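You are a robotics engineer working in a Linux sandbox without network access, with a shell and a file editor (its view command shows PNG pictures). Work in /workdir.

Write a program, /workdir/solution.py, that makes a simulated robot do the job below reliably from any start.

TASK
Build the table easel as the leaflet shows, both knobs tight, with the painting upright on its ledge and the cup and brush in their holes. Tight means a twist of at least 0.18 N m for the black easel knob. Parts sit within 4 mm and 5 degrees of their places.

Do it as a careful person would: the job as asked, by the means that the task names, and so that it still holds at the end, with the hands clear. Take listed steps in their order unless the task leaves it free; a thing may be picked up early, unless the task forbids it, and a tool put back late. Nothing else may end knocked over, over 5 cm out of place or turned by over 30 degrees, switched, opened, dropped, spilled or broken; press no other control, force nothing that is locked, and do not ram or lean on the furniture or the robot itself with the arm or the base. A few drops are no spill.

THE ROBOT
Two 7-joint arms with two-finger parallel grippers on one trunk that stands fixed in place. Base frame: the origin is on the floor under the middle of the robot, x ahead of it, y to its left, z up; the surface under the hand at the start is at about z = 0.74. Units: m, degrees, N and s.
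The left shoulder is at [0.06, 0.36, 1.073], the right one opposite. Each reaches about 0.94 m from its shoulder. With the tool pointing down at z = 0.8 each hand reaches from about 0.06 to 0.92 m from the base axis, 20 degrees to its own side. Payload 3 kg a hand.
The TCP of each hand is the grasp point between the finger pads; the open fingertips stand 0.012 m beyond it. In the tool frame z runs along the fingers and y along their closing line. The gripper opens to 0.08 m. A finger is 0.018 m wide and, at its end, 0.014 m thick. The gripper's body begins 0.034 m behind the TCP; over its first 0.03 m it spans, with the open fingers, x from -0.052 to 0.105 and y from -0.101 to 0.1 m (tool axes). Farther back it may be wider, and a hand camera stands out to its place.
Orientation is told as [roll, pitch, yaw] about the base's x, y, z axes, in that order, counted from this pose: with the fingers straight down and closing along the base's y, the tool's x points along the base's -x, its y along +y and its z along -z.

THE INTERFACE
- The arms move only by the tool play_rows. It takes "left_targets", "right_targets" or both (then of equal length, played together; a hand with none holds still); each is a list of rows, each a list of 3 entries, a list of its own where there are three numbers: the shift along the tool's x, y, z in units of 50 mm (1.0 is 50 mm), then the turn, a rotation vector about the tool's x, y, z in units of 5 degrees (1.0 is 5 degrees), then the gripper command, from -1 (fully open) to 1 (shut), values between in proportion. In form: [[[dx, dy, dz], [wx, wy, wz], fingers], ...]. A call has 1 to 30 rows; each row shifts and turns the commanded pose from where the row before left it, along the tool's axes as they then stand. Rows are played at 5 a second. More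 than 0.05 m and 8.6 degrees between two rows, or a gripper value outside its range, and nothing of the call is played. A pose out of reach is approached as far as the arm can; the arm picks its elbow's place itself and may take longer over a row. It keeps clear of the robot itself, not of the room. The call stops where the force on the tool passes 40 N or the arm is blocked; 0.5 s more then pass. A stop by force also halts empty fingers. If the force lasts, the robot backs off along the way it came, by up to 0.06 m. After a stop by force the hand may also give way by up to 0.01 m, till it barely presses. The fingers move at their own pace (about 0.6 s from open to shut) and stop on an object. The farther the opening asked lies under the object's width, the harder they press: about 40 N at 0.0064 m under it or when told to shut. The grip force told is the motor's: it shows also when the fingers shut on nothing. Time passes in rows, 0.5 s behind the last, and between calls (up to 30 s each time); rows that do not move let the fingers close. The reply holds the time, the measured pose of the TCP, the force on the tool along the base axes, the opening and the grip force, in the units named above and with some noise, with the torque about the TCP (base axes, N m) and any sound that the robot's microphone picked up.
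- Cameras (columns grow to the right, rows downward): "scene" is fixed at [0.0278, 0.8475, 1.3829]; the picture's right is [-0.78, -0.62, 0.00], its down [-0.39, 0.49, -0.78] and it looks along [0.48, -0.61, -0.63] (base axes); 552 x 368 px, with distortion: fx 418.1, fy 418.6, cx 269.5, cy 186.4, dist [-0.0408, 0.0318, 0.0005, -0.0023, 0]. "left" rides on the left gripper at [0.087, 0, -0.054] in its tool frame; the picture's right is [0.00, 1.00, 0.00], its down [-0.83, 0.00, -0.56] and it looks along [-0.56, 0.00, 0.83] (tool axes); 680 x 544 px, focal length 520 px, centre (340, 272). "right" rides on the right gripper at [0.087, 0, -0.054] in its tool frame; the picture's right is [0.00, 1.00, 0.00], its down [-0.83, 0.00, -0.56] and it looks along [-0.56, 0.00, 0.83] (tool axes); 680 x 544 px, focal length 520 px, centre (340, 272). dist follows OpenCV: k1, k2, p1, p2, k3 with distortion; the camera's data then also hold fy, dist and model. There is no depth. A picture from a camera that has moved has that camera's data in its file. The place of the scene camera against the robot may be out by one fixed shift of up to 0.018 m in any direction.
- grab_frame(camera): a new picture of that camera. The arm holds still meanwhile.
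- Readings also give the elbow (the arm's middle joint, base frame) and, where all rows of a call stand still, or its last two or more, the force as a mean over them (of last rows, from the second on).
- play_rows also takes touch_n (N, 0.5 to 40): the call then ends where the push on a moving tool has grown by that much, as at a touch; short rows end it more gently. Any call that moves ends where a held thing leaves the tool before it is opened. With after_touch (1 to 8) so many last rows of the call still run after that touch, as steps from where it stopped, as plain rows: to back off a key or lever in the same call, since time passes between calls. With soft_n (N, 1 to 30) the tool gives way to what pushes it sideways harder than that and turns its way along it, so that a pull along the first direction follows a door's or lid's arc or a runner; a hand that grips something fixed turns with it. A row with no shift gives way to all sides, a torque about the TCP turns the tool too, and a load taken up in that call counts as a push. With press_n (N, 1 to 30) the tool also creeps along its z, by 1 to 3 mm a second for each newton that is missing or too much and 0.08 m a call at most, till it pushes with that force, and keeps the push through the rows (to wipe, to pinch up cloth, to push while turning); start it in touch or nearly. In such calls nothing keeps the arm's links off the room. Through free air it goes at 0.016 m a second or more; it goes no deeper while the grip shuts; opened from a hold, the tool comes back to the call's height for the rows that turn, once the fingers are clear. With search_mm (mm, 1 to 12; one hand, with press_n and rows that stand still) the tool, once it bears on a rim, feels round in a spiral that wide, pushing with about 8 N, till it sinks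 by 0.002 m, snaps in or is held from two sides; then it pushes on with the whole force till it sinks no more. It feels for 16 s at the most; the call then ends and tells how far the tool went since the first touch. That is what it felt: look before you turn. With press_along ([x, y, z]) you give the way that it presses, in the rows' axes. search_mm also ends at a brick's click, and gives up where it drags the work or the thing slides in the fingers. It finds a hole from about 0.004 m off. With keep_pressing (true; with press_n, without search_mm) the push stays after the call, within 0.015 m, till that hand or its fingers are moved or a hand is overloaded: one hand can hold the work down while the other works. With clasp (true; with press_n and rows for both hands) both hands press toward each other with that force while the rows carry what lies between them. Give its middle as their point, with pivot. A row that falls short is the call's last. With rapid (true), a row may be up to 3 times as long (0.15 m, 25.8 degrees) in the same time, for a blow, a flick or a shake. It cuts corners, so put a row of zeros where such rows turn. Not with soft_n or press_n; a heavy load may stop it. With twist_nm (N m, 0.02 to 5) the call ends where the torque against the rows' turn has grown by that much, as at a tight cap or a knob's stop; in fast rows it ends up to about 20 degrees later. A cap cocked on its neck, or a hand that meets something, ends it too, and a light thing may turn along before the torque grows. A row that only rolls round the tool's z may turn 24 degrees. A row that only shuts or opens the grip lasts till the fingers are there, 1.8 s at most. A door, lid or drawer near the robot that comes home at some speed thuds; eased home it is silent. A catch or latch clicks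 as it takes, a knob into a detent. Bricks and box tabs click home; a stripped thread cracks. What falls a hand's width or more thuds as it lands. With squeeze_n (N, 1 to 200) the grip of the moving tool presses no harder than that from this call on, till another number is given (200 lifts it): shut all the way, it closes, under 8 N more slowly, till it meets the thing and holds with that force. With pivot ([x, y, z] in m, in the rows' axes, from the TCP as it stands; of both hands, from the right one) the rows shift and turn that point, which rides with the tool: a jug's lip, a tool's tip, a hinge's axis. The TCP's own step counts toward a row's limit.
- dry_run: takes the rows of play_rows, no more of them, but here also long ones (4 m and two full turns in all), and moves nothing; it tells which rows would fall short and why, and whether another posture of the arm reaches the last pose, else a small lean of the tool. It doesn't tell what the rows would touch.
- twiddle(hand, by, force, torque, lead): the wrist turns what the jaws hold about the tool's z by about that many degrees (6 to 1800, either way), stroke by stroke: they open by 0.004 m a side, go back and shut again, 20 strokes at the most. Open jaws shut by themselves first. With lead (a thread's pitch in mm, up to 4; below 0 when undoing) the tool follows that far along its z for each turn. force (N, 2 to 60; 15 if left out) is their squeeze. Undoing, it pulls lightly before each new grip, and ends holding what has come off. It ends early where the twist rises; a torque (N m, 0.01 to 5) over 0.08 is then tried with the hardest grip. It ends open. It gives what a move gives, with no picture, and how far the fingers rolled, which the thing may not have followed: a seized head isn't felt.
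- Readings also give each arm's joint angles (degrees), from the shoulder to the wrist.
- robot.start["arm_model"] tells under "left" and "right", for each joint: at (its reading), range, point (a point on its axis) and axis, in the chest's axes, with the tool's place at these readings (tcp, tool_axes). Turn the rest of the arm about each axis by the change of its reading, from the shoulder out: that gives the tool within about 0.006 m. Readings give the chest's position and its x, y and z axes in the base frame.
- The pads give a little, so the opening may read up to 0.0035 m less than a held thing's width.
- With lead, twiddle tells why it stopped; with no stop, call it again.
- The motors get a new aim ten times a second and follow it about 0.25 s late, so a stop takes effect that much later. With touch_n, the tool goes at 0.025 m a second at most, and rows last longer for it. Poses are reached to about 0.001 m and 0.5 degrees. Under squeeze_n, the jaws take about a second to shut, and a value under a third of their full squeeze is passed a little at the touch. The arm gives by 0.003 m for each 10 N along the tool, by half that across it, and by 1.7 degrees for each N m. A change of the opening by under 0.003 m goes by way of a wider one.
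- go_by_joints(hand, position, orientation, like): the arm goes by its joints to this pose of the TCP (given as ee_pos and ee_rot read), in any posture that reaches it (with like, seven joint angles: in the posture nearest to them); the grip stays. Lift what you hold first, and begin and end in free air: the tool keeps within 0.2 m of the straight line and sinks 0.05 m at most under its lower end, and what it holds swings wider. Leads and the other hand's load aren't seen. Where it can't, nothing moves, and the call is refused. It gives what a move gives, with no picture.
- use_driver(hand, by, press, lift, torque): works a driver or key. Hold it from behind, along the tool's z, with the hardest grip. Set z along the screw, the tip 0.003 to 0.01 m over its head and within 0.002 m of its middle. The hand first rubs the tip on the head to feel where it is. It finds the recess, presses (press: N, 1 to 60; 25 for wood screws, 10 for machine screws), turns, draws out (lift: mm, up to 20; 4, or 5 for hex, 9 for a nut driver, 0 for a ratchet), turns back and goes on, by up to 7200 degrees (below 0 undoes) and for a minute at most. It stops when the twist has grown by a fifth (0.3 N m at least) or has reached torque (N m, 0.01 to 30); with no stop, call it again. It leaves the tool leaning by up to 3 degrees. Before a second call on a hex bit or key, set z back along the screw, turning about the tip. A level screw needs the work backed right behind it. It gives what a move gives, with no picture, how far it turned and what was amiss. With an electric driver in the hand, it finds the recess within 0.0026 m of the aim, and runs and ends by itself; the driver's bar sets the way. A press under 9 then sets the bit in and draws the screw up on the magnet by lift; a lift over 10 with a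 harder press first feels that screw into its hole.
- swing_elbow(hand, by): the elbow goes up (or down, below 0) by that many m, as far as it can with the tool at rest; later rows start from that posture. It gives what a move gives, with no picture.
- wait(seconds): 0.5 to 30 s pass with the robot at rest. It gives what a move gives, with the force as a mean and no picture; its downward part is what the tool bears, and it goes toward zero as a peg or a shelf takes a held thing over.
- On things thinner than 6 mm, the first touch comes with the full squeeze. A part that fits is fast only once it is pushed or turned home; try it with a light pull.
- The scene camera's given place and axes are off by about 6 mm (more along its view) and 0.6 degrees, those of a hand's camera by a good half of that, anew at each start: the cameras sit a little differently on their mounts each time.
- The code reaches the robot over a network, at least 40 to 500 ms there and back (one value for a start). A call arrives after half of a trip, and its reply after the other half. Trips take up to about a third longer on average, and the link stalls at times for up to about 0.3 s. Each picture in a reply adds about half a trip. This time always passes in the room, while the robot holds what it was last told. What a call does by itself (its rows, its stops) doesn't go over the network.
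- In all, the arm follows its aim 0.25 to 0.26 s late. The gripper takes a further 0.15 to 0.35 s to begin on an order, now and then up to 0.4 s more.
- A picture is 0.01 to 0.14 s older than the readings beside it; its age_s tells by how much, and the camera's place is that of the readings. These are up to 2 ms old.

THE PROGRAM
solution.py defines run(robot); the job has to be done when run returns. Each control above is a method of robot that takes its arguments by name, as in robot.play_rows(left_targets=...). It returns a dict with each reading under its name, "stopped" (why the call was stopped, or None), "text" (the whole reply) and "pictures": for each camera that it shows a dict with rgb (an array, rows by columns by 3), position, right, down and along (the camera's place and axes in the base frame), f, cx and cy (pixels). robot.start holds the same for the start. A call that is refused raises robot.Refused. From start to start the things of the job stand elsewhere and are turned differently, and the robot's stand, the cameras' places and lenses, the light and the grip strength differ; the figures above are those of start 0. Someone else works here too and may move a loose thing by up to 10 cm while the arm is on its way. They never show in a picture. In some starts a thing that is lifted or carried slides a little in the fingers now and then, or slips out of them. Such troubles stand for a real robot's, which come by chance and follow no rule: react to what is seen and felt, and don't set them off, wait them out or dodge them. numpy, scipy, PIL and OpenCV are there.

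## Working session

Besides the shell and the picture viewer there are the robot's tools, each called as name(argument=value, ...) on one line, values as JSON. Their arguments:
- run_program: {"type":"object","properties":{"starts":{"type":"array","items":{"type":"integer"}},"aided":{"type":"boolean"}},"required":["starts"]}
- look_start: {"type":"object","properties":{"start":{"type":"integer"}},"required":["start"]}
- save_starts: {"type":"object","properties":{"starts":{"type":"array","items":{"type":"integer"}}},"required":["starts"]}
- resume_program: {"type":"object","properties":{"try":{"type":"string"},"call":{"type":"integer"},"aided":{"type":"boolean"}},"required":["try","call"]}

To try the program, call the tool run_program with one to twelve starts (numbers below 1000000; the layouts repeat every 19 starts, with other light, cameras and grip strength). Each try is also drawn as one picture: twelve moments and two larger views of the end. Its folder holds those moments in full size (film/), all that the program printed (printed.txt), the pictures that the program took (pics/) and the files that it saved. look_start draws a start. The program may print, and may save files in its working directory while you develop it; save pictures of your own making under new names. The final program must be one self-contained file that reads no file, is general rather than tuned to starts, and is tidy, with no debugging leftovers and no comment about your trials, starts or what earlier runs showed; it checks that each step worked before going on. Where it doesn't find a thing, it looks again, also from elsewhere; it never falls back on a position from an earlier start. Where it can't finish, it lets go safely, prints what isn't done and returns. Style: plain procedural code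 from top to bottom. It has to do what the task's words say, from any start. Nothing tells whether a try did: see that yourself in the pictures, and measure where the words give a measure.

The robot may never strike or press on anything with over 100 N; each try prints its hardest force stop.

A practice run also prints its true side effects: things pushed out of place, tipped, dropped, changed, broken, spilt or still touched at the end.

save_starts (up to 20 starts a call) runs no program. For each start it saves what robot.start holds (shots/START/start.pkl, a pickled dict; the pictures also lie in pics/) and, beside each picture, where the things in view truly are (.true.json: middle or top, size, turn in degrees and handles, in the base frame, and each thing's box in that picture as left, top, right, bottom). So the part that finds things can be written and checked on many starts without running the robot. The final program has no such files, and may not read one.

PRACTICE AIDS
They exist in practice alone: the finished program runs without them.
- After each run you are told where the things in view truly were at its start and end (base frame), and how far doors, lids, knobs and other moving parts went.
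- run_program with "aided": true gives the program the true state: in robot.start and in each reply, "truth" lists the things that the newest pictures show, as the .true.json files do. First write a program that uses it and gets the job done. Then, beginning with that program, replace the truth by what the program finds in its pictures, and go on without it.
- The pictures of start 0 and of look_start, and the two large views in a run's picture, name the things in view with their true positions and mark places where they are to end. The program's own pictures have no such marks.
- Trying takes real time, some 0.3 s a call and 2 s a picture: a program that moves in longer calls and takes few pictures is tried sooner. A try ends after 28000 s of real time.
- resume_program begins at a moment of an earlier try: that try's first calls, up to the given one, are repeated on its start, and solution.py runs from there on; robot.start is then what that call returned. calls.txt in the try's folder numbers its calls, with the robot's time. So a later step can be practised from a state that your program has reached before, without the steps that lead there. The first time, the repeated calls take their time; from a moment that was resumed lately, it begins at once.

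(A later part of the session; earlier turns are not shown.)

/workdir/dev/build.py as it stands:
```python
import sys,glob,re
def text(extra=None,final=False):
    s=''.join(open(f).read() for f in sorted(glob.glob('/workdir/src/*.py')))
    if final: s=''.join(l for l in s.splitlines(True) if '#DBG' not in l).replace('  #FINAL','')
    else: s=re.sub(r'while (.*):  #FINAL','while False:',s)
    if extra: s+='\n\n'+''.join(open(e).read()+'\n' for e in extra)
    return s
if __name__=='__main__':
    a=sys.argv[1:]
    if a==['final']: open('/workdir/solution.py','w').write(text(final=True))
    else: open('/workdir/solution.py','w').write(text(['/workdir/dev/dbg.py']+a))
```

```bash
cd /workdir; head -40 dev/dbg.py; head -30 src/10_geometry.py; cat dev/x_q.py; cat dev/x_a.py | head
```

```text
import pickle
import warnings; warnings.simplefilter("ignore")
np.set_printoptions(precision=2,suppress=True,linewidth=200)
def load(f):
    r=pickle.load(open(f,'rb')); h=[k for k in r['pictures'] if k!='scene'][0]
    return view_from(r['pictures'][h],h,r.get('opening',0.08))
def use_start(i):
    import types
    d=pickle.load(open('/workdir/shots/%d/start.pkl'%(i%19),'rb'))
    start_up(types.SimpleNamespace(start=d))
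    return d
def draw(view,parts,others=(),z=2,crop=False,pad=25,size=None,fingers=False):
    im=view['rgb'][...,::-1].astype(np.uint8)
    px=project(view,visible_edges(view,parts,others)[0])[0] if parts else np.zeros((0,2))
    x0=y0=0
    if crop and len(px):
        c=(px.min(0)+px.max(0))/2; s=int((px.max(0)-px.min(0)).max()+2*pad); s=min(s,680)
        x0,y0=int(c[0]-s/2),int(c[1]-s/2)
        im=cv2.warpAffine(im,np.float32([[1,0,-x0],[0,1,-y0]]),(s,s)); z=(size or 480)/s
    im=cv2.resize(im,None,fx=z,fy=z,interpolation=cv2.INTER_CUBIC)
    for p in px: cv2.circle(im,tuple(int(round(v*16)) for v in ((p-(x0,y0)+0.5)*z-0.5)),14,(255,255,0),-1,cv2.LINE_AA,4)
    if fingers:
        for pose,pieces,g in view['screens'][:2]+view['screens'][4:]:
            for pc in pieces:
                for a,b in pc['edges']:
                    q=(project(view,apply(pose,[a,b]))[0]-(x0,y0)+0.5)*z
                    cv2.line(im,tuple(q[0].astype(int).tolist()),tuple(q[1].astype(int).tolist()),(255,0,255),1)
    if crop: im=cv2.resize(im,(size or 480,size or 480))
    return np.ascontiguousarray(im[::-1,::-1])
def sheet(ims,cols,out):
    ims=list(ims)
    while len(ims)%cols: ims.append(ims[0]*0)
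    cv2.imwrite(out,np.vstack([np.hstack(ims[i:i+cols]) for i in range(0,len(ims),cols)]))
def p6(T):
    return np.r_[T[:3,3]*1000,Rotation.from_matrix(T[:3,:3]).as_euler('xyz',degrees=True)]
import ctypes,builtins
cv2.setNumThreads(1)
    for _f in ('scipy_openblas_set_num_threads64_','scipy_openblas_set_num_threads','openblas_set_num_threads'):
        try: getattr(ctypes.CDLL(_l),_f)(1)
"""Builds the table easel: finds the parts with the hand cameras, then follows the leaflet step by step."""
import itertools

import cv2
import numpy as np
from scipy.spatial import ConvexHull
from scipy.spatial.transform import Rotation

MM = 0.001
X, Y, Z = np.eye(3)
HANDS = ("left", "right")


# ---------------------------------------------------------------- frames

def turn(axis, degrees):
    return Rotation.from_rotvec(np.asarray(axis, float) * np.radians(degrees)).as_matrix()


def frame(position=(0, 0, 0), rotation=None):
    pose = np.eye(4)
    pose[:3, 3] = position
    if rotation is not None:
        pose[:3, :3] = rotation
    return pose


def frame_mm(x, y, z, rotation=None):
    return frame(np.array([x, y, z]) * MM, rotation)

quiet()
def steps(goals):
    for goal in goals:
        if not take_step(goal): print('GAVE UP',goal); return
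```

```bash
cd /workdir; sed -n 36,140p dev/dbg.py | cut -c1-220
```

```text
import ctypes,builtins
cv2.setNumThreads(1)
    for _f in ('scipy_openblas_set_num_threads64_','scipy_openblas_set_num_threads','openblas_set_num_threads'):
        try: getattr(ctypes.CDLL(_l),_f)(1)
        except Exception: pass
def quiet():
    def pr(*a,**k):
        if 'file' in k: return builtins.print(*a,**k)
        with open('dev.txt','a') as f: builtins.print(*a,**k,file=f)
        if a and str(a[0]).startswith(('Not done','The easel','Stopped','GAVE')): builtins.print(*a,**k)
    globals()['print']=pr
import time; DBG={'n':0,'v':0,'t0':time.time()}
def note_call(name,arguments,reply):
    DBG['n']+=1
    r=state['read']
    with open('log.txt','a') as f:
        a={k:(len(v) if k.endswith('targets') else v) for k,v in arguments.items()}
        f.write('%d %s %s -> %s\n'%(DBG['n'],name,a,reply.get('stopped')))
        for h in HANDS:
            if h+'_targets' in arguments or arguments.get('hand')==h:
                f.write('    %s %s F%s T%s w%.1f g%.0f q%s\n'%(h,np.array(r[h+'_ee_pos'])*1000,r[h+'_ee_rot'],r[h+'_wrist_force'],r[h+'_wrist_torque'],r[h+'_grip_width']*1000,r[h+'_gripper_force'],r[h+'_joint angles']) i
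    with open('texts.txt','a') as f: f.write('## %d\n%s\n'%(DBG['n'],reply.get('text')))
def keep_view(view):
    DBG['v']+=1; view['id']=DBG['v']
    d={k:v for k,v in view.items() if k not in('rgb','light')}; d['rgb']=view['rgb'].astype(np.uint8); d['bracket']=state['bracket']; d['mount']=dict(state['mount']); d['call']=DBG['n']
    d['poses']=dict(state['poses']); d['held']=dict(state['held']); d['read']={k:v for k,v in state['read'].items() if k not in ('pictures','text','arm_model')}
    pickle.dump(d,open('v%03d.pkl'%DBG['v'],'wb'))
def loadv(f,mount=False):
    d=pickle.load(open(f,'rb')); d['light']=light_of(d['rgb']); state['bracket']=d['bracket']
    if mount: state['mount']=dict(d['mount'])
    d.setdefault('size',(680,544)); d.setdefault('screens',[(d['tool']@p,FINGER,1.5*MM) for p in finger_poses(d['opening'])])
    return d
def truth_of(i):
    import json
    th={}
    for c in ['scene','left','right']:
        for t in json.load(open(f'/workdir/shots/{i%19}/pics/000_{c}.true.json'))['things']: th[(t['name'],tuple(t['centre']))]=t
    names={'easel base':'base','easel upright':'upright','easel brace':'brace','red ledge peg':'peg','easel ledge':'ledge','easel slat':'slat','easel top rail':'rail','flower painting':'painting','teal dipper':'cup','pur
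    return [(names[t['name']],np.array(t['centre']),t['yaw'],t['tilt']) for t in th.values()]
def note_fit(views):
    for v in views:
        im=draw(v,parts_now(),z=1.5); cv2.imwrite('f%03d.jpg'%v['id'],im)
        pickle.dump({'given':v['given'],'poses':dict(state['poses']),'held':dict(state['held']),'parts':parts_now()},open('f%03d.pkl'%v['id'],'wb'))
def checkpoint(label,**extra):
    d={k:v for k,v in state.items() if k not in('robot',)}; d['read']={k:v for k,v in d['read'].items() if k!='pictures'}
    pickle.dump((d,DBG['n'],DBG['v'],extra),open('c%04d.pkl'%DBG['n'],'wb')); import time
    print('== call %d %s t=%.0f cpu=%.0f real=%.0f rss=%d'%(DBG['n'],label,state['read']['clock'],time.process_time(),time.time()-DBG['t0'],__import__('resource').getrusage(0).ru_maxrss//1000))
def restore(robot,f):
    d,DBG['n'],DBG['v'],extra=pickle.load(open(f,'rb')); state.update(bite={h:d['read'][h+'_grip_width'] for h in HANDS},missing=set(),margin=4*MM,tried={},tight=set(),placing=None); state.update(d); state['robot']=robot
    return extra
def status(tag,hand):
    r=state['read']; rel=inverse(state['poses']['base'])
    print('   ',tag,p6(rel@tool(hand)@state['held'][hand][1]) if hand in state['held'] else '','F',rel[:3,:3]@r[hand+'_wrist_force'],'T',rel[:3,:3]@r[hand+'_wrist_torque'],'w%.1f'%(opening(hand)/MM),'STOP' if r.get('stop
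TN={'easel base':'base','easel upright':'upright','easel brace':'brace','red ledge peg':'peg','easel ledge':'ledge','easel slat':'slat','easel top rail':'rail','flower painting':'painting','teal dipper':'cup','purple bru
def true_state(goal):
    tr=state['read'].get('truth')
    if not tr: return
    tr=tr['things'] if isinstance(tr,dict) else tr
    b=[t for t in tr if t['name']=='easel base']
    B=frame(np.array(b[0]['centre'])-0.013*Z,turn(Z,b[0]['yaw'])) if b else state['poses']['base']
    want=apply(PLACES[goal]['pose'],SHAPES[kind_of(goal)]['middle'])
    c=[(np.linalg.norm(apply(inverse(B),t['centre'])-want),k) for k,t in enumerate(tr) if TN.get(t['name'])==kind_of(goal)]
    if c: t=tr[min(c)[1]]; print('    TRUE',goal,(apply(inverse(B),t['centre'])-want)*1000,'yaw',wrap(t['yaw']-yaw_of(B[:3,0])),'tilt',t['tilt'],'base err',p6(inverse(B)@state['poses']['base'])[[0,1,5]])
def note_dry(hand,reply):
    DBG['n']+=1
    with open('log.txt','a') as f: f.write('%d dry %s %s\n'%(DBG['n'],hand,reply['text']))
    if 'short' in reply['text']: print('    DRY',DBG['n'],reply['text'][:170])
def tz(kind):
    tr=state['read'].get('truth') or []; tr=tr['things'] if isinstance(tr,dict) else tr
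    return [(t['centre'],t['yaw'],t['tilt']) for t in tr if TN.get(t['name'])==kind]
def dev_skip(goal,skipped):
    print('GAVE UP',goal); skipped.append(goal); DBG['troubles']=[]
    for hand in list(state['held']): set_aside(hand)
    back_off()
def load_error(hand,goal,tr):
    B=state['poses']['base']; out=[]
    for kind,p in [(kind_of(goal),load_pose(hand))]+[(kind_of(g),state['poses'][g]) for g in PLACES[goal]['on'] or ['base']]:
        m=apply(p,SHAPES[kind]['middle']); c=[(m-t['centre'])@B[:3,:3]*1000 for t in tr if TN.get(t['name'])==kind]
        e=min(c,key=np.linalg.norm) if c else np.full(3,np.nan); out.append(e if np.linalg.norm(e)<40 else np.full(3,np.nan))
    return out
def true_load(hand,goal):
    tr=state['read'].get('truth') or []; tr=tr['things'] if isinstance(tr,dict) else tr
    if tr: print('    ERR',goal,*[e.round(1) for e in load_error(hand,goal,tr)])
```

```bash
cd /workdir; python3 - <<'E'
s=open('dev/dbg.py').read()
s=s.replace("""        try: getattr(ctypes.CDLL(_l),_f)(1)
""","""        try: THREADS.append(getattr(ctypes.CDLL(_l),_f.replace('set','get'))()); getattr(ctypes.CDLL(_l),_f)(1)
""").replace("cv2.setNumThreads(1)\n","THREADS=[cv2.getNumThreads()]; cv2.setNumThreads(1)\n")
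open('dev/dbg.py','w').write(s)
open('dev/x_t.py','w').write("import os,sys\nprint('    threads',THREADS,{k:v for k,v in os.environ.items() if 'THREAD' in k})\n")
E
python3 dev/build.py dev/x_a.py dev/x_q.py dev/x_t.py && python3 -c "import ast;ast.parse(open('solution.py').read())"; df -h /workdir | tail -1; du -sh runs
```

```text
/dev/vda        252G   24G   58G  30% /
23G	runs
```

run_program(starts=[76,77,78,79,83,84,85,86,88,89,91,94], aided=true)

```text
start 76: the program ran to its end; ended at 2375 s after 1227 calls; force stops 0; side effects: none; picture: runs/050_start76/film.png
truly, at the start (base frame, m): easel base middle [0.592, 0.234, 0.753], turned -89.0 degrees; easel upright middle [0.518, 0.648, 0.762], turned -1.0 degrees; easel brace middle [0.555, -0.13, 0.77], turned -90.0 degrees; red ledge peg middle [0.474, 0.026, 0.753], turned 0.0 degrees; easel upright middle [0.515, 0.596, 0.762], turned -1.0 degrees; easel brace middle [0.555, -0.175, 0.77], turned -90.0 degrees; red ledge peg middle [0.474, -0.056, 0.753], turned -180.0 degrees; easel ledge middle [0.607, 0.501, 0.768], turned -178.0 degrees; easel slat middle [0.53, -0.015, 0.765], turned -90.0 degrees; easel slat middle [0.575, -0.015, 0.765], turned -90.0 degrees; easel slat middle [0.62, -0.015, 0.765], turned -90.0 degrees; easel top rail middle [0.503, 0.428, 0.758], turned -3.0 degrees; flower painting middle [0.67, -0.015, 0.821], turned -90.0 degrees; teal dipper middle [0.466, -0.174, 0.763], turned -108.0 degrees; purple brush middle [0.66, -0.16, 0.823], turned -90.0 degrees; black easel knob middle [0.344, -0.06, 0.747], turned 90.0 degrees
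truly, at the end (base frame, m): easel base middle [0.588, 0.254, 0.753], turned -89.0 degrees; easel upright middle [0.611, 0.17, 0.854], turned 89.0 degrees; easel brace middle [0.644, 0.34, 0.776], turned -89.0 degrees; red ledge peg middle [0.612, 0.157, 0.801], turned -176.0 degrees; easel upright middle [0.609, 0.339, 0.854], turned -90.0 degrees; easel brace middle [0.647, 0.17, 0.776], turned -89.0 degrees; red ledge peg middle [0.609, 0.35, 0.802], turned -172.0 degrees; easel ledge middle [0.597, 0.255, 0.825], turned -89.0 degrees; easel slat middle [0.61, 0.254, 0.842], turned 91.0 degrees; easel slat middle [0.61, 0.255, 0.92], turned 91.0 degrees; easel slat middle [0.61, 0.255, 0.881], turned -89.0 degrees; easel top rail middle [0.611, 0.254, 0.95], turned -89.0 degrees; flower painting middle [0.585, 0.253, 0.895], turned -89.0 degrees; teal dipper middle [0.53, 0.173, 0.773], turned 58.0 degrees; purple brush middle [0.525, 0.348, 0.823], turned -90.0 degrees; black easel knob middle [0.611, 0.168, 0.963], turned -124.0 degrees
The easel is built.

start 77: the program ran to its end; ended at 3509 s after 1764 calls; force stops 0; side effects: none; picture: runs/050_start77/film.png
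truly, at the start (base frame, m): easel base middle [0.559, 0.178, 0.753], turned 1.0 degrees; easel upright middle [0.624, 0.606, 0.762], turned 10.0 degrees; easel brace middle [0.655, -0.18, 0.77], turned -90.0 degrees; red ledge peg middle [0.574, -0.024, 0.753], turned 0.0 degrees; easel upright middle [0.622, 0.554, 0.762], turned 10.0 degrees; easel brace middle [0.655, -0.225, 0.77], turned -90.0 degrees; red ledge peg middle [0.574, -0.106, 0.753], turned -180.0 degrees; easel ledge middle [0.616, 0.476, 0.769], turned 178.0 degrees; easel slat middle [0.63, -0.065, 0.765], turned -90.0 degrees; easel slat middle [0.675, -0.065, 0.765], turned -90.0 degrees; easel slat middle [0.72, -0.065, 0.765], turned -90.0 degrees; easel top rail middle [0.634, 0.337, 0.751], turned -2.0 degrees; flower painting middle [0.77, -0.065, 0.821], turned -90.0 degrees; teal dipper middle [0.5, -0.169, 0.763], turned 71.0 degrees; purple brush middle [0.76, -0.21, 0.823], turned -90.0 degrees; black easel knob middle [0.581, -0.242, 0.753], turned 22.0 degrees
truly, at the end (base frame, m): easel base middle [0.559, 0.178, 0.753], turned 1.0 degrees; easel upright middle [0.643, 0.202, 0.854], turned 179.0 degrees; easel brace middle [0.643, 0.237, 0.776], turned 1.0 degrees; red ledge peg middle [0.462, 0.199, 0.802], turned 91.0 degrees; easel upright middle [0.474, 0.199, 0.854], turned 1.0 degrees; easel brace middle [0.473, 0.234, 0.776], turned 1.0 degrees; red ledge peg middle [0.658, 0.202, 0.801], turned -104.0 degrees; easel ledge middle [0.558, 0.188, 0.825], turned 1.0 degrees; easel slat middle [0.558, 0.2, 0.842], turned 1.0 degrees; easel slat middle [0.558, 0.2, 0.92], turned 1.0 degrees; easel slat middle [0.558, 0.2, 0.881], turned 1.0 degrees; easel top rail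 middle [0.559, 0.201, 0.95], turned -179.0 degrees; flower painting middle [0.559, 0.176, 0.895], turned 1.0 degrees; teal dipper middle [0.64, 0.121, 0.773], turned 27.0 degrees; purple brush middle [0.466, 0.114, 0.823], turned 45.0 degrees; black easel knob middle [0.645, 0.202, 0.963], turned 150.0 degrees
The easel is built.

start 78: the program ran to its end; ended at 2568 s after 1490 calls; force stops 3, the hardest at 40 N; side effects: none; picture: runs/050_start78/film.png
truly, at the start (base frame, m): easel base middle [0.452, 0.136, 0.753], turned -5.0 degrees; easel upright middle [0.428, 0.552, 0.762], turned 9.0 degrees; easel brace middle [0.455, -0.23, 0.77], turned -90.0 degrees; red ledge peg middle [0.374, -0.074, 0.753], turned 0.0 degrees; easel upright middle [0.428, 0.5, 0.762], turned 9.0 degrees; easel brace middle [0.455, -0.275, 0.77], turned -90.0 degrees; red ledge peg middle [0.374, -0.156, 0.753], turned -180.0 degrees; easel ledge middle [0.425, 0.423, 0.769], turned -180.0 degrees; easel slat middle [0.43, -0.115, 0.765], turned -90.0 degrees; easel slat middle [0.475, -0.115, 0.765], turned -90.0 degrees; easel slat middle [0.52, -0.115, 0.765], turned -90.0 degrees; easel top rail middle [0.343, 0.335, 0.757], turned 167.0 degrees; flower painting middle [0.57, -0.115, 0.821], turned -90.0 degrees; teal dipper middle [0.596, -0.335, 0.757], turned -106.0 degrees; purple brush middle [0.56, -0.26, 0.823], turned -90.0 degrees; black easel knob middle [0.487, -0.003, 0.75], turned 11.0 degrees
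truly, at the end (base frame, m): easel base middle [0.481, 0.134, 0.753], turned -5.0 degrees; easel upright middle [0.568, 0.148, 0.854], turned 173.0 degrees; easel brace middle [0.572, 0.183, 0.776], turned -5.0 degrees; easel upright middle [0.399, 0.164, 0.854], turned -7.0 degrees; easel brace middle [0.403, 0.199, 0.776], turned -5.0 degrees; red ledge peg middle [0.579, 0.147, 0.802], turned -99.0 degrees; easel ledge middle [0.482, 0.143, 0.825], turned -5.0 degrees; easel slat middle [0.484, 0.156, 0.842], turned -5.0 degrees; easel slat middle [0.483, 0.155, 0.92], turned 175.0 degrees; easel slat middle [0.483, 0.156, 0.881], turned 175.0 degrees; easel top rail middle [0.484, 0.156, 0.95], turned -5.0 degrees; flower painting middle [0.481, 0.132, 0.896], turned -5.0 degrees; teal dipper middle [0.555, 0.067, 0.773], turned -105.0 degrees; purple brush middle [0.378, 0.087, 0.823], turned 69.0 degrees
The easel is built.

start 79: the program ran to its end; ended at 2604 s after 1315 calls; force stops 0; side effects: none; picture: runs/050_start79/film.png
truly, at the start (base frame, m): easel base middle [0.548, 0.237, 0.753], turned -84.0 degrees; easel upright middle [0.449, 0.657, 0.762], turned 30.0 degrees; easel brace middle [0.513, -0.132, 0.77], turned -88.0 degrees; red ledge peg middle [0.426, 0.02, 0.753], turned 2.0 degrees; easel upright middle [0.451, 0.605, 0.762], turned 30.0 degrees; easel brace middle [0.514, -0.177, 0.77], turned -88.0 degrees; red ledge peg middle [0.429, -0.062, 0.753], turned -178.0 degrees; easel ledge middle [0.425, 0.753, 0.762], turned 164.0 degrees; easel slat middle [0.483, -0.019, 0.765], turned -88.0 degrees; easel slat middle [0.528, -0.017, 0.765], turned -88.0 degrees; easel slat middle [0.573, -0.015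, 0.765], turned -88.0 degrees; easel top rail middle [0.453, 0.437, 0.758], turned 2.0 degrees; flower painting middle [0.623, -0.013, 0.821], turned -88.0 degrees; teal dipper middle [0.45, -0.141, 0.763], turned 132.0 degrees; purple brush middle [0.619, -0.158, 0.823], turned -88.0 degrees; black easel knob middle [0.392, 0.214, 0.747], turned -18.0 degrees
truly, at the end (base frame, m): easel base middle [0.487, 0.237, 0.753], turned -84.0 degrees; easel upright middle [0.518, 0.155, 0.854], turned 95.0 degrees; easel brace middle [0.553, 0.159, 0.776], turned -84.0 degrees; red ledge peg middle [0.519, 0.144, 0.802], turned -173.0 degrees; easel upright middle [0.501, 0.324, 0.854], turned -85.0 degrees; easel brace middle [0.536, 0.327, 0.776], turned -84.0 degrees; easel ledge middle [0.497, 0.239, 0.825], turned -84.0 degrees; easel slat middle [0.509, 0.24, 0.842], turned -84.0 degrees; easel slat middle [0.509, 0.24, 0.92], turned 96.0 degrees; easel slat middle [0.509, 0.24, 0.881], turned -84.0 degrees; easel top rail middle [0.51, 0.238, 0.95], turned 96.0 degrees; flower painting middle [0.485, 0.239, 0.895], turned -84.0 degrees; teal dipper middle [0.437, 0.152, 0.773], turned -72.0 degrees; purple brush middle [0.415, 0.326, 0.823], turned -67.0 degrees; black easel knob middle [0.5, 0.326, 0.963], turned 57.0 degrees; black easel knob middle [0.518, 0.153, 0.963], turned 178.0 degrees
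The easel is built.

start 83: the program ran to its end; ended at 2494 s after 1475 calls; force stops 1, the hardest at 40 N; side effects: none; picture: runs/050_start83/film.png
truly, at the start (base frame, m): easel base middle [0.656, 0.13, 0.753], turned -84.0 degrees; easel upright middle [0.546, 0.548, 0.762], turned 11.0 degrees; easel brace middle [0.605, -0.23, 0.77], turned -90.0 degrees; red ledge peg middle [0.524, -0.074, 0.753], turned 0.0 degrees; easel upright middle [0.548, 0.496, 0.762], turned 11.0 degrees; easel brace middle [0.605, -0.275, 0.77], turned -90.0 degrees; red ledge peg middle [0.524, -0.156, 0.753], turned -180.0 degrees; easel ledge middle [0.583, 0.424, 0.769], turned 8.0 degrees; easel slat middle [0.58, -0.115, 0.765], turned -90.0 degrees; easel slat middle [0.625, -0.115, 0.765], turned -90.0 degrees; easel slat middle [0.67, -0.115, 0.765], turned -90.0 degrees; easel top rail middle [0.551, 0.328, 0.758], turned 2.0 degrees; flower painting middle [0.72, -0.115, 0.821], turned -90.0 degrees; teal dipper middle [0.869, -0.157, 0.757], turned -45.0 degrees; purple brush middle [0.71, -0.26, 0.823], turned -90.0 degrees; black easel knob middle [0.717, -0.21, 0.753], turned 165.0 degrees
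truly, at the end (base frame, m): easel base middle [0.597, 0.134, 0.753], turned -85.0 degrees; easel upright middle [0.611, 0.221, 0.854], turned -85.0 degrees; easel brace middle [0.646, 0.225, 0.776], turned -85.0 degrees; easel brace middle [0.662, 0.056, 0.776], turned -85.0 degrees; red ledge peg middle [0.61, 0.232, 0.802], turned -171.0 degrees; easel ledge middle [0.606, 0.136, 0.825], turned -85.0 degrees; easel top rail middle [0.619, 0.135, 0.95], turned 96.0 degrees; flower painting middle [0.594, 0.135, 0.895], turned -84.0 degrees; teal dipper middle [0.546, 0.05, 0.773], turned -54.0 degrees; purple brush middle [0.527, 0.224, 0.823], turned -100.0 degrees; black easel knob middle [0.611, 0.223, 0.963], turned -42.0 degrees
The easel is built.

start 84: the program ran to its end; ended at 2520 s after 1535 calls; force stops 0; side effects: none; picture: runs/050_start84/film.png
truly, at the start (base frame, m): easel base middle [0.489, 0.207, 0.753], turned 5.0 degrees; easel upright middle [0.526, 0.648, 0.762], turned 5.0 degrees; easel brace middle [0.555, -0.13, 0.77], turned -90.0 degrees; red ledge peg middle [0.474, 0.026, 0.753], turned 0.0 degrees; easel upright middle [0.524, 0.596, 0.762], turned 5.0 degrees; easel brace middle [0.555, -0.175, 0.77], turned -90.0 degrees; red ledge peg middle [0.474, -0.056, 0.753], turned -180.0 degrees; easel ledge middle [0.447, 0.512, 0.769], turned 168.0 degrees; easel slat middle [0.53, -0.015, 0.765], turned -90.0 degrees; easel slat middle [0.575, -0.015, 0.765], turned -90.0 degrees; easel slat middle [0.62, -0.015, 0.765], turned -90.0 degrees; easel top rail middle [0.512, 0.428, 0.758], turned -3.0 degrees; flower painting middle [0.67, -0.015, 0.821], turned -90.0 degrees; teal dipper middle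 [0.537, -0.261, 0.757], turned 37.0 degrees; purple brush middle [0.66, -0.16, 0.823], turned -90.0 degrees; black easel knob middle [0.418, -0.216, 0.75], turned -127.0 degrees
truly, at the end (base frame, m): easel base middle [0.509, 0.202, 0.753], turned 1.0 degrees; easel upright middle [0.593, 0.226, 0.854], turned 180.0 degrees; easel brace middle [0.593, 0.26, 0.776], turned 0.0 degrees; easel upright middle [0.424, 0.223, 0.854], turned 0.0 degrees; easel brace middle [0.424, 0.259, 0.776], turned 1.0 degrees; red ledge peg middle [0.605, 0.226, 0.802], turned 98.0 degrees; easel ledge middle [0.508, 0.212, 0.825], turned 1.0 degrees; easel slat middle [0.508, 0.224, 0.842], turned 1.0 degrees; easel slat middle [0.508, 0.224, 0.92], turned -179.0 degrees; easel slat middle [0.508, 0.224, 0.881], turned 1.0 degrees; easel top rail middle [0.509, 0.225, 0.95], turned 1.0 degrees; flower painting middle [0.509, 0.2, 0.895], turned 1.0 degrees; teal dipper middle [0.59, 0.145, 0.773], turned 38.0 degrees; purple brush middle [0.42, 0.145, 0.823], turned -44.0 degrees; black easel knob middle [0.595, 0.226, 0.963], turned -154.0 degrees; black easel knob middle [0.422, 0.223, 0.963], turned -119.0 degrees
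GAVE UP brush placed
Not done: brush placed

start 85: the program ran to its end; ended at 2457 s after 1441 calls; force stops 0; side effects: none; picture: runs/050_start85/film.png
truly, at the start (base frame, m): easel base middle [0.592, 0.148, 0.753], turned -94.0 degrees; easel brace middle [0.555, -0.23, 0.77], turned -90.0 degrees; red ledge peg middle [0.474, -0.074, 0.753], turned 0.0 degrees; easel brace middle [0.555, -0.275, 0.77], turned -90.0 degrees; red ledge peg middle [0.474, -0.156, 0.753], turned -180.0 degrees; easel ledge middle [0.376, 0.133, 0.757], turned -96.0 degrees; easel slat middle [0.53, -0.115, 0.765], turned -90.0 degrees; easel slat middle [0.575, -0.115, 0.765], turned -90.0 degrees; easel slat middle [0.62, -0.115, 0.765], turned -90.0 degrees; easel top rail middle [0.657, 0.384, 0.756], turned 128.0 degrees; flower painting middle [0.67, -0.115, 0.821], turned -90.0 degrees; teal dipper middle [0.346, -0.078, 0.757], turned -42.0 degrees; purple brush middle [0.66, -0.26, 0.823], turned -90.0 degrees; black easel knob middle [0.435, -0.15, 0.753], turned -120.0 degrees; black easel knob middle [0.345, -0.214, 0.747], turned -42.0 degrees; small parts board middle [0.535, -0.16, 0.754], turned -90.0 degrees
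truly, at the end (base frame, m): easel base middle [0.557, 0.159, 0.753], turned -94.0 degrees; easel upright middle [0.586, 0.241, 0.854], turned -95.0 degrees; easel brace middle [0.621, 0.239, 0.776], turned -94.0 degrees; red ledge peg middle [0.572, 0.061, 0.802], turned 176.0 degrees; easel upright middle [0.573, 0.072, 0.854], turned 84.0 degrees; easel brace middle [0.609, 0.07, 0.776], turned -94.0 degrees; red ledge peg middle [0.587, 0.253, 0.802], turned -178.0 degrees; easel ledge middle [0.567, 0.158, 0.825], turned -94.0 degrees; easel slat middle [0.579, 0.157, 0.842], turned -94.0 degrees; easel slat middle [0.579, 0.158, 0.92], turned 86.0 degrees; easel slat middle [0.579, 0.157, 0.881], turned -94.0 degrees; easel top rail middle [0.579, 0.156, 0.95], turned 86.0 degrees; flower painting middle [0.554, 0.158, 0.896], turned -94.0 degrees; teal dipper middle [0.493, 0.083, 0.773], turned 88.0 degrees; purple brush middle [0.503, 0.257, 0.823], turned -19.0 degrees; black easel knob middle [0.573, 0.07, 0.963], turned 33.0 degrees
The easel is built.

start 86: the program ran to its end; ended at 2481 s after 1310 calls; force stops 0; side effects: none; picture: runs/050_start86/film.png
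truly, at the start (base frame, m): easel base middle [0.389, 0.031, 0.753], turned -85.0 degrees; easel upright middle [0.488, 0.454, 0.762], turned 29.0 degrees; easel brace middle [0.505, -0.33, 0.77], turned -90.0 degrees; red ledge peg middle [0.424, -0.174, 0.753], turned 0.0 degrees; easel upright middle [0.498, 0.403, 0.762], turned 29.0 degrees; easel brace middle [0.505, -0.375, 0.77], turned -90.0 degrees; red ledge peg middle [0.424, -0.256, 0.753], turned -180.0 degrees; easel ledge middle [0.51, 0.326, 0.769], turned -169.0 degrees; easel slat middle [0.48, -0.215, 0.765], turned -90.0 degrees; easel slat middle [0.525, -0.215, 0.765], turned -90.0 degrees; easel slat middle [0.57, -0.215, 0.765], turned -90.0 degrees; easel top rail middle [0.612, 0.042, 0.746], turned -62.0 degrees; flower painting middle [0.62, -0.215, 0.821], turned -90.0 degrees; teal dipper middle [0.707, -0.34, 0.757], turned 94.0 degrees; purple brush middle [0.61, -0.36, 0.823], turned -90.0 degrees; black easel knob middle [0.407, -0.503, 0.747], turned -77.0 degrees
truly, at the end (base frame, m): easel base middle [0.39, 0.031, 0.753], turned -85.0 degrees; easel upright middle [0.405, 0.117, 0.854], turned -87.0 degrees; easel brace middle [0.441, 0.12, 0.776], turned -86.0 degrees; red ledge peg middle [0.42, -0.063, 0.802], turned -176.0 degrees; easel upright middle [0.419, -0.052, 0.854], turned 93.0 degrees; easel brace middle [0.454, -0.049, 0.776], turned -85.0 degrees; red ledge peg middle [0.404, 0.128, 0.802], turned -168.0 degrees; easel ledge middle [0.399, 0.032, 0.825], turned -85.0 degrees; easel slat middle [0.412, 0.033, 0.842], turned -85.0 degrees; easel slat middle [0.412, 0.033, 0.92], turned 95.0 degrees; easel slat middle [0.412, 0.033, 0.881], turned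 95.0 degrees; easel top rail middle [0.412, 0.032, 0.95], turned -85.0 degrees; flower painting middle [0.387, 0.03, 0.896], turned -85.0 degrees; teal dipper middle [0.338, -0.053, 0.773], turned -48.0 degrees; purple brush middle [0.317, 0.122, 0.823], turned -10.0 degrees; black easel knob middle [0.419, -0.053, 0.963], turned -12.0 degrees
The easel is built.

start 88: the program ran to its end; ended at 2067 s after 1228 calls; force stops 0; side effects: none; picture: runs/050_start88/film.png
truly, at the start (base frame, m): easel base middle [0.538, 0.189, 0.753], turned -97.0 degrees; easel upright middle [0.497, 0.608, 0.762], turned 8.0 degrees; easel brace middle [0.505, -0.18, 0.77], turned -90.0 degrees; red ledge peg middle [0.424, -0.024, 0.753], turned 0.0 degrees; easel upright middle [0.501, 0.556, 0.762], turned 8.0 degrees; easel brace middle [0.505, -0.225, 0.77], turned -90.0 degrees; red ledge peg middle [0.424, -0.106, 0.753], turned -180.0 degrees; easel ledge middle [0.476, 0.426, 0.769], turned 34.0 degrees; easel slat middle [0.48, -0.065, 0.765], turned -90.0 degrees; easel slat middle [0.525, -0.065, 0.765], turned -90.0 degrees; easel slat middle [0.57, -0.065, 0.765], turned -90.0 degrees; easel top rail middle [0.367, 0.177, 0.746], turned -112.0 degrees; flower painting middle [0.62, -0.065, 0.821], turned -90.0 degrees; teal dipper middle [0.798, -0.076, 0.757], turned -31.0 degrees; purple brush middle [0.61, -0.21, 0.823], turned -90.0 degrees; black easel knob middle [0.383, -0.223, 0.753], turned 39.0 degrees
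truly, at the end (base frame, m): easel base middle [0.511, 0.196, 0.753], turned -97.0 degrees; easel upright middle [0.523, 0.11, 0.854], turned 81.0 degrees; easel upright middle [0.543, 0.278, 0.854], turned -98.0 degrees; easel brace middle [0.578, 0.273, 0.776], turned -97.0 degrees; red ledge peg middle [0.544, 0.289, 0.802], turned -180.0 degrees; easel ledge middle [0.521, 0.196, 0.825], turned -97.0 degrees; easel slat middle [0.533, 0.194, 0.842], turned 83.0 degrees; easel slat middle [0.533, 0.194, 0.881], turned 83.0 degrees; easel slat middle [0.532, 0.194, 0.92], turned 83.0 degrees; easel top rail middle [0.533, 0.193, 0.95], turned -96.0 degrees; flower painting middle [0.509, 0.197, 0.896], turned -97.0 degrees; teal dipper middle [0.443, 0.124, 0.773], turned -96.0 degrees; purple brush middle [0.461, 0.299, 0.823], turned -127.0 degrees; black easel knob middle [0.543, 0.28, 0.963], turned 57.0 degrees
The easel is built.

start 89: the program ran to its end; ended at 2781 s after 1349 calls; force stops 0; side effects: none; picture: runs/050_start89/film.png
truly, at the start (base frame, m): easel base middle [0.639, 0.198, 0.753], turned 173.0 degrees; easel upright middle [0.618, 0.603, 0.762], turned 3.0 degrees; easel brace middle [0.605, -0.18, 0.77], turned -90.0 degrees; red ledge peg middle [0.524, -0.024, 0.753], turned 0.0 degrees; easel upright middle [0.616, 0.551, 0.762], turned 3.0 degrees; easel brace middle [0.605, -0.225, 0.77], turned -90.0 degrees; red ledge peg middle [0.524, -0.106, 0.753], turned -180.0 degrees; easel ledge middle [0.576, 0.465, 0.769], turned -179.0 degrees; easel slat middle [0.58, -0.065, 0.765], turned -90.0 degrees; easel slat middle [0.625, -0.065, 0.765], turned -90.0 degrees; easel slat middle [0.67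, -0.065, 0.765], turned -90.0 degrees; easel top rail middle [0.606, 0.383, 0.758], turned -2.0 degrees; flower painting middle [0.72, -0.065, 0.821], turned -90.0 degrees; teal dipper middle [0.508, -0.328, 0.757], turned 111.0 degrees; purple brush middle [0.71, -0.21, 0.823], turned -90.0 degrees; black easel knob middle [0.448, 0.306, 0.747], turned 56.0 degrees
truly, at the end (base frame, m): easel base middle [0.601, 0.21, 0.753], turned 172.0 degrees; easel upright middle [0.683, 0.177, 0.854], turned 173.0 degrees; easel upright middle [0.514, 0.199, 0.854], turned -9.0 degrees; easel ledge middle [0.6, 0.2, 0.825], turned 172.0 degrees; easel slat middle [0.599, 0.188, 0.842], turned -7.0 degrees; easel slat middle [0.599, 0.188, 0.881], turned 172.0 degrees; easel slat middle [0.599, 0.188, 0.92], turned -7.0 degrees; easel top rail middle [0.598, 0.188, 0.95], turned -7.0 degrees; flower painting middle [0.601, 0.21, 0.896], turned 173.0 degrees; teal dipper middle [0.53, 0.279, 0.773], turned 29.0 degrees; purple brush middle [0.703, 0.254, 0.823], turned -126.0 degrees; black easel knob middle [0.512, 0.2, 0.963], turned 140.0 degrees; black easel knob middle [0.685, 0.177, 0.963], turned -75.0 degrees
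The easel is built.

start 91: the program ran to its end; ended at 2421 s after 1358 calls; force stops 0; side effects: none; picture: runs/050_start91/film.png
truly, at the start (base frame, m): easel base middle [0.642, 0.14, 0.753], turned -104.0 degrees; easel upright middle [0.579, 0.552, 0.762], turned 10.0 degrees; easel brace middle [0.605, -0.23, 0.77], turned -90.0 degrees; red ledge peg middle [0.524, -0.074, 0.753], turned 0.0 degrees; easel upright middle [0.579, 0.5, 0.762], turned 10.0 degrees; easel brace middle [0.605, -0.275, 0.77], turned -90.0 degrees; red ledge peg middle [0.524, -0.156, 0.753], turned -180.0 degrees; easel ledge middle [0.532, 0.417, 0.769], turned -13.0 degrees; easel slat middle [0.58, -0.115, 0.765], turned -90.0 degrees; easel slat middle [0.625, -0.115, 0.765], turned -90.0 degrees; easel slat middle [0.67, -0.115, 0.765], turned -90.0 degrees; easel top rail middle [0.575, 0.332, 0.758], turned 0.0 degrees; flower painting middle [0.72, -0.115, 0.821], turned -90.0 degrees; teal dipper middle [0.454, -0.085, 0.763], turned -123.0 degrees; purple brush middle [0.71, -0.26, 0.823], turned -90.0 degrees; black easel knob middle [0.592, -0.357, 0.747], turned -114.0 degrees
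truly, at the end (base frame, m): easel base middle [0.581, 0.15, 0.753], turned -104.0 degrees; easel brace middle [0.657, 0.218, 0.776], turned -104.0 degrees; easel upright middle [0.623, 0.226, 0.854], turned -106.0 degrees; easel brace middle [0.616, 0.053, 0.776], turned -104.0 degrees; red ledge peg middle [0.626, 0.237, 0.802], turned 177.0 degrees; easel ledge middle [0.59, 0.148, 0.825], turned -104.0 degrees; easel top rail middle [0.603, 0.144, 0.95], turned 76.0 degrees; flower painting middle [0.579, 0.152, 0.896], turned -104.0 degrees; teal dipper middle [0.505, 0.087, 0.773], turned 28.0 degrees; purple brush middle [0.545, 0.257, 0.823], turned -59.0 degrees; black easel knob middle [0.623, 0.228, 0.963], turned 6.0 degrees
The easel is built.

start 94: the program ran to its end; ended at 1514 s after 1033 calls; force stops 2, the hardest at 44 N; side effects: none; picture: runs/050_start94/film.png
truly, at the start (base frame, m): easel base middle [0.63, 0.248, 0.753], turned 162.0 degrees; easel upright middle [0.56, 0.655, 0.762], turned 4.0 degrees; easel brace middle [0.605, -0.13, 0.77], turned -90.0 degrees; red ledge peg middle [0.524, 0.026, 0.753], turned 0.0 degrees; easel upright middle [0.558, 0.603, 0.762], turned 4.0 degrees; easel brace middle [0.605, -0.175, 0.77], turned -90.0 degrees; red ledge peg middle [0.524, -0.056, 0.753], turned -180.0 degrees; easel ledge middle [0.54, 0.516, 0.769], turned -7.0 degrees; easel slat middle [0.58, -0.015, 0.765], turned -90.0 degrees; easel slat middle [0.625, -0.015, 0.765], turned -90.0 degrees; easel slat middle [0.67, -0.015, 0.765], turned -90.0 degrees; easel top rail middle [0.548, 0.435, 0.758], turned -2.0 degrees; flower painting middle [0.72, -0.015, 0.821], turned -90.0 degrees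; teal dipper middle [0.399, -0.138, 0.757], turned 28.0 degrees; purple brush middle [0.71, -0.16, 0.823], turned -90.0 degrees; black easel knob middle [0.399, -0.04, 0.747], turned 170.0 degrees
truly, at the end (base frame, m): easel base middle [0.589, 0.265, 0.753], turned 161.0 degrees; easel upright middle [0.679, 0.229, 0.872], turned 161.0 degrees; red ledge peg middle [0.489, 0.278, 0.802], turned -134.0 degrees; easel upright middle [0.501, 0.276, 0.855], turned -18.0 degrees; easel brace middle [0.491, 0.238, 0.776], turned 161.0 degrees; red ledge peg middle [0.734, 0.229, 0.747], turned 167.0 degrees; easel ledge middle [0.587, 0.261, 0.819], turned 162.0 degrees; easel slat middle [0.589, 0.245, 0.837], turned -36.0 degrees; easel slat middle [0.626, -0.016, 0.765], turned -90.0 degrees; easel slat middle [0.671, -0.016, 0.765], turned -90.0 degrees; easel top rail middle [0.548, 0.435, 0.758], turned -2.0 degrees; flower painting middle [0.721, -0.016, 0.821], turned -90.0 degrees; teal dipper middle [0.399, -0.138, 0.757], turned 28.0 degrees; purple brush middle [0.71, -0.161, 0.823], turned -90.0 degrees; black easel knob middle [0.399, -0.04, 0.747], turned 170.0 degrees; black easel knob middle [0.584, -0.273, 0.747], turned 126.0 degrees
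GAVE UP slat low
GAVE UP slat middle
GAVE UP slat high
Not done: rail placed, knob left, peg left, peg right, knob right, painting placed, brush placed, cup placed, slat low, slat middle, slat high
```

```bash
cd /workdir; head -1 runs/050_start76/dev.txt runs/050_start76/printed.txt | cut -c1-200; for d in runs/050_start*; do echo "## $d $(grep '== call' $d/dev.txt | tail -1)"; grep -E "^[a-zA-Z]" $d/dev.txt | cut -c1-110 | uniq -c; done
```

```text
==> runs/050_start76/dev.txt <==
    threads [2, 1, 1, 1] {'OPENBLAS_NUM_THREADS': '1', 'OMP_NUM_THREADS': '1'}

==> runs/050_start76/printed.txt <==
The easel is built.
## runs/050_start76 == call 1221 done painting placed t=2360 cpu=183 real=3625 rss=269
      1 knob left: the left arm fell short
      1 The easel is built.
## runs/050_start77 == call 1759 done painting placed t=3496 cpu=272 real=4429 rss=280
      1 slat high: the slat slipped out of the fingers
      1 rail placed: the rail slipped out of the fingers
      1 rail placed: the rail is not where it was
      1 rail placed: no grip suits the rail
      2 rail placed: the rail is not where it was
      1 rail placed: the rail slipped out of the fingers
      2 rail placed: no grip suits the rail
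      1 The easel is built.
## runs/050_start78 == call 1485 done painting placed t=2556 cpu=216 real=3801 rss=261
      2 brush placed: the brush does not sit in its place
      1 cup placed: the cup is not where it was
      1 The easel is built.
## runs/050_start79 == call 1310 done painting placed t=2590 cpu=212 real=3784 rss=251
      1 The easel is built.
## runs/050_start83 == call 1469 done painting placed t=2480 cpu=227 real=3780 rss=247
      1 brush placed: the brush is not where it was
      1 The easel is built.
## runs/050_start84 == call 1531 done painting placed t=2510 cpu=202 real=3779 rss=267
      1 upright left: the upright slipped out of the fingers
      1 brush placed: the base is not where it was
      2 brush placed: the base is not to be found
      1 GAVE UP brush placed
      1 cup placed: the base is not to be found
      1 Not done: brush placed
## runs/050_start85 == call 1434 done painting placed t=2441 cpu=186 real=3748 rss=258
      1 peg left: the peg does not go in
      1 The easel is built.
## runs/050_start86 == call 1305 done painting placed t=2467 cpu=174 real=3713 rss=263
      1 The easel is built.
## runs/050_start88 == call 1223 done painting placed t=2054 cpu=185 real=3626 rss=269
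      1 The easel is built.
## runs/050_start89 == call 1345 done painting placed t=2772 cpu=191 real=4022 rss=258
      1 upright left: the upright slipped out of the fingers
      1 The easel is built.
## runs/050_start91 == call 1353 done painting placed t=2409 cpu=215 real=3874 rss=261
      1 brush placed: the brush does not sit in its place
      1 The easel is built.
## runs/050_start94 == call 1029 trouble t=1506 cpu=115 real=2520 rss=256
      1 ledge placed: the ledge does not go in
      1 ledge placed: the ledge slipped out of the fingers
      2 ledge placed: the left hand was stopped on its way
      1 ledge placed: the base is not where it was
      2 slat low: the base is not where it was
      2 slat low: the base is not to be found
      1 GAVE UP slat low
      2 slat middle: the base is not to be found
      1 GAVE UP slat middle
      2 slat high: the base is not to be found
      1 GAVE UP slat high
      2 rail placed: the base is not to be found
      1 Not done: rail placed, knob left, peg left, peg right, knob right, painting placed, brush placed, cup placed, 
```

```bash
cd /workdir; grep -n "done peg right" runs/050_start94/dev.txt; awk '/done peg right/{f=1} f' runs/050_start94/dev.txt | head -75 | cut -c1-200
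```

```text
213:== call 472 done peg right t=723 cpu=58 real=1287 rss=256
== call 472 done peg right t=723 cpu=58 real=1287 rss=256
    swing 10 -> 5 [-1.74  1.22  3.79 -0.29 -0.2   0.22]
    view 86 53 doubt 0.37
    view 87 52 doubt 0.15
    look_at ledge 0.87 [ 0.7  -0.22  0.25  0.57 -0.1  -0.  ]
  plan 2.1 ledge left [  0.  -43.   26.5 180.    0.  180. ]  drop 0
    last look 0.66 [0.17 0.19 0.08]
    pick ledge width 5.5 [-0.32 -0.51 -0.23 -0.25  0.33 -0.26] dz 0.0 9.75 0.0
    RESYNC left 0.00533118631434948 0.3952662917179533
    ERR ledge placed [ 0.8 -0.1  1.4] [-2.5  2.3  0.5] [-1.4  1.7  0.5]
    view 90 22 doubt 1.32
    view 91 21 doubt 0.68
    view 92 20 doubt 0.54
    anchor 90 0.90 0.87 [-1.34  1.16 -0.1 ] [-1.87  0.92 -0.47 -0.35 -0.36 -0.04]
    anchor 91 0.90 0.93 [-1.34  1.16 -0.1 ] [-1.39  1.21 -1.04 -0.29 -0.46 -0.05]
    anchor 92 0.90 0.90 [-1.34  1.16 -0.1 ] [-1.39  1.65 -0.81 -0.24 -0.53 -0.  ]
    anchor 93 0.90 0.97 [-1.34  1.16 -0.1 ] [ 1.24 -0.55  0.94 -0.01 -0.22  0.18]
    refit upright left 0.97 [-0.5  -0.74  0.    0.1  -0.51  0.06]
    refit upright right 0.95 [-0.63 -0.18 -0.   -0.31  0.44  0.  ]
    load ledge 0.95 [ 2.66  0.26 -0.75  1.05 -0.48 -0.01] 448 436 436 78
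    ERR ledge placed [-1.4 -0.3  1.3] [-0.6  1.2  0.5] [ 1.1 -0.2  0.5]
    hop [0. 0.] [ -1.83  20.86 201.92  -0.06  -2.53   0.17] F [-0.16  0.47 -1.4 ] T [-0.1   0.06 -0.04] w5.5 
    hop [0. 0.] [ -0.24  21.66 196.25   0.24  -2.43  -0.33] F [-0.12 -0.25  0.9 ] T [ 0.05 -0.17  0.01] w5.5 STOP
    slide [ -1.72  21.   195.88   0.24   0.57   0.27] F [-0.6  -0.42 -0.  ] T [-0.06  0.03  0.06] w5.5 STOP
    slide [ -2.32  21.59 196.2    0.04  -0.13   0.47] F [-0.16  0.16 -0.4 ] T [ 0.02  0.07 -0.01] w5.5 STOP
    slide [ -1.53  21.34 195.8    0.04  -0.13  -0.03] F [0.57 0.51 0.3 ] T [0.04 0.04 0.03] w5.5 STOP
    home [ -1.53  21.34 195.8    0.04  -0.13  -0.03] F [0.57 0.51 0.3 ] T [0.04 0.04 0.03] w5.5 STOP
    pushed 5 [ -0.97  21.24 194.7    0.34  -0.53   0.26] F [-0.31 -0.63  1.4 ] T [ 0.   -0.04  0.05] w5.5 
    pushed 5 [ -1.35  21.43 194.2    0.34  -0.53   0.26] F [0.53 0.92 2.3 ] T [0.18 0.24 0.07] w5.5 
    pushed 8 [ -1.38  21.63 192.29   1.34  -2.23  -0.15] F [-1.68 -0.04  5.4 ] T [ 0.18 -0.22  0.13] w5.5 
    pushed 11 [ -2.64  21.11 192.24   2.44  -2.13  -0.36] F [-1.61 -0.86 11.1 ] T [0.39 0.03 0.14] w5.6 
ledge placed: the ledge does not go in
== call 541 trouble t=820 cpu=62 real=1525 rss=256
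    RESYNC left 0.005508686784255757 0.24409245900782772
    ERR ledge placed [-2.2 -0.2  2. ] [-16.4   1.  -20.5] [ 0.2 -0.5  0.5]
    view 95 22 doubt 1.31
    view 96 21 doubt 0.68
    view 97 20 doubt 0.54
    anchor 95 0.69 0.68 [ 0.28 -0.67  0.22] [-1.87 -0.09  0.15 -0.   -0.39  0.03]
    anchor 96 0.69 0.71 [ 0.28 -0.67  0.22] [-1.27  0.78 -0.17 -0.13 -0.45  0.02]
    anchor 97 0.69 0.64 [ 0.28 -0.67  0.22] [-1.35  0.79 -0.01 -0.17 -0.34  0.01]
    anchor 98 0.69 1.00 [ 0.28 -0.67  0.22] [ 1.27 -0.3   0.71  0.06 -0.12 -0.02]
    refit upright left 0.60 [ -1.54  -0.5   -0.01   0.34  -2.45 -14.95]
    refit upright right 0.94 [-0.66 -0.18  0.   -0.57  0.22  0.11]
    load ledge 0.98 [ 1.07  0.39  0.48  0.73 -6.57 -0.07] 450 433 435 74
    ERR ledge placed [-1.7  0.8  0.7] [-21.7   2.3 -20.6] [ 0.1 -0.2  0.5]
    RESYNC right 0.005393742321744543 0.578077371687175
ledge placed: the ledge slipped out of the fingers
== call 566 trouble t=846 cpu=64 real=1601 rss=256
ledge placed: the left hand was stopped on its way
== call 572 trouble t=861 cpu=66 real=1625 rss=256
ledge placed: the left hand was stopped on its way
== call 578 trouble t=873 cpu=68 real=1644 rss=256
    easel 0.29
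ledge placed: the base is not where it was
== call 591 trouble t=894 cpu=68 real=1682 rss=256
    find base 0.40 [589.98 264.25 740.     0.    -0.02 161.45] [([0.589, 0.265, 0.753], 161.0, 0)] [102, 103, 104]
    watch 0.48 105
    view 105 124 doubt 0.32
    anchor 105 0.61 0.60 [-0.36  1.04 -0.03] [-0.07  0.19 -0.64 -0.59  0.58  0.05]
    TRUE ledge placed [ 2.12 -0.31 -6.  ] yaw 0.0 tilt 5 base err [-0.5  -0.47  0.42]
    seat 0.7 mm 2.6 deg 0.87 0.74 [ 0.98 -0.25 -0.11  0.97 -2.37 -0.09]
== call 607 done ledge placed t=923 cpu=72 real=1729 rss=256
    view 106 54 doubt 1.15
    view 107 53 doubt 0.39
    look_at slat 1 0.98 [ 0.08 -1.1   0.15  0.31  0.15  0.04]
  plan 3.1 slat 1 left [-15.   0.  39. 180. -26. 180.]  drop 18
    last look 1.00 [-0.01 -0.3  -0.05]
    pick slat 1 width 5.1 [ 0.06 -0.44 -0.32 -0.    0.03  0.16] dz 0.0 9.75 0.0
    ERR slat low [-0.3  0.4  0.8] [  2.6   1.6 -18.6] [-3.5  0.5 -0.5]
    view 110 8 doubt 2.48
    view 111 7 doubt 0.89
    view 112 6 doubt 0.73
    anchor 110 0.66 0.70 [-1.64 -3.41 -0.16] [-1.2   0.11 -3.63  0.53  0.16 -0.25]
    anchor 111 0.66 0.68 [-1.64 -3.41 -0.16] [-1.36 -1.68 -1.27  0.18 -0.28 -0.2 ]
```

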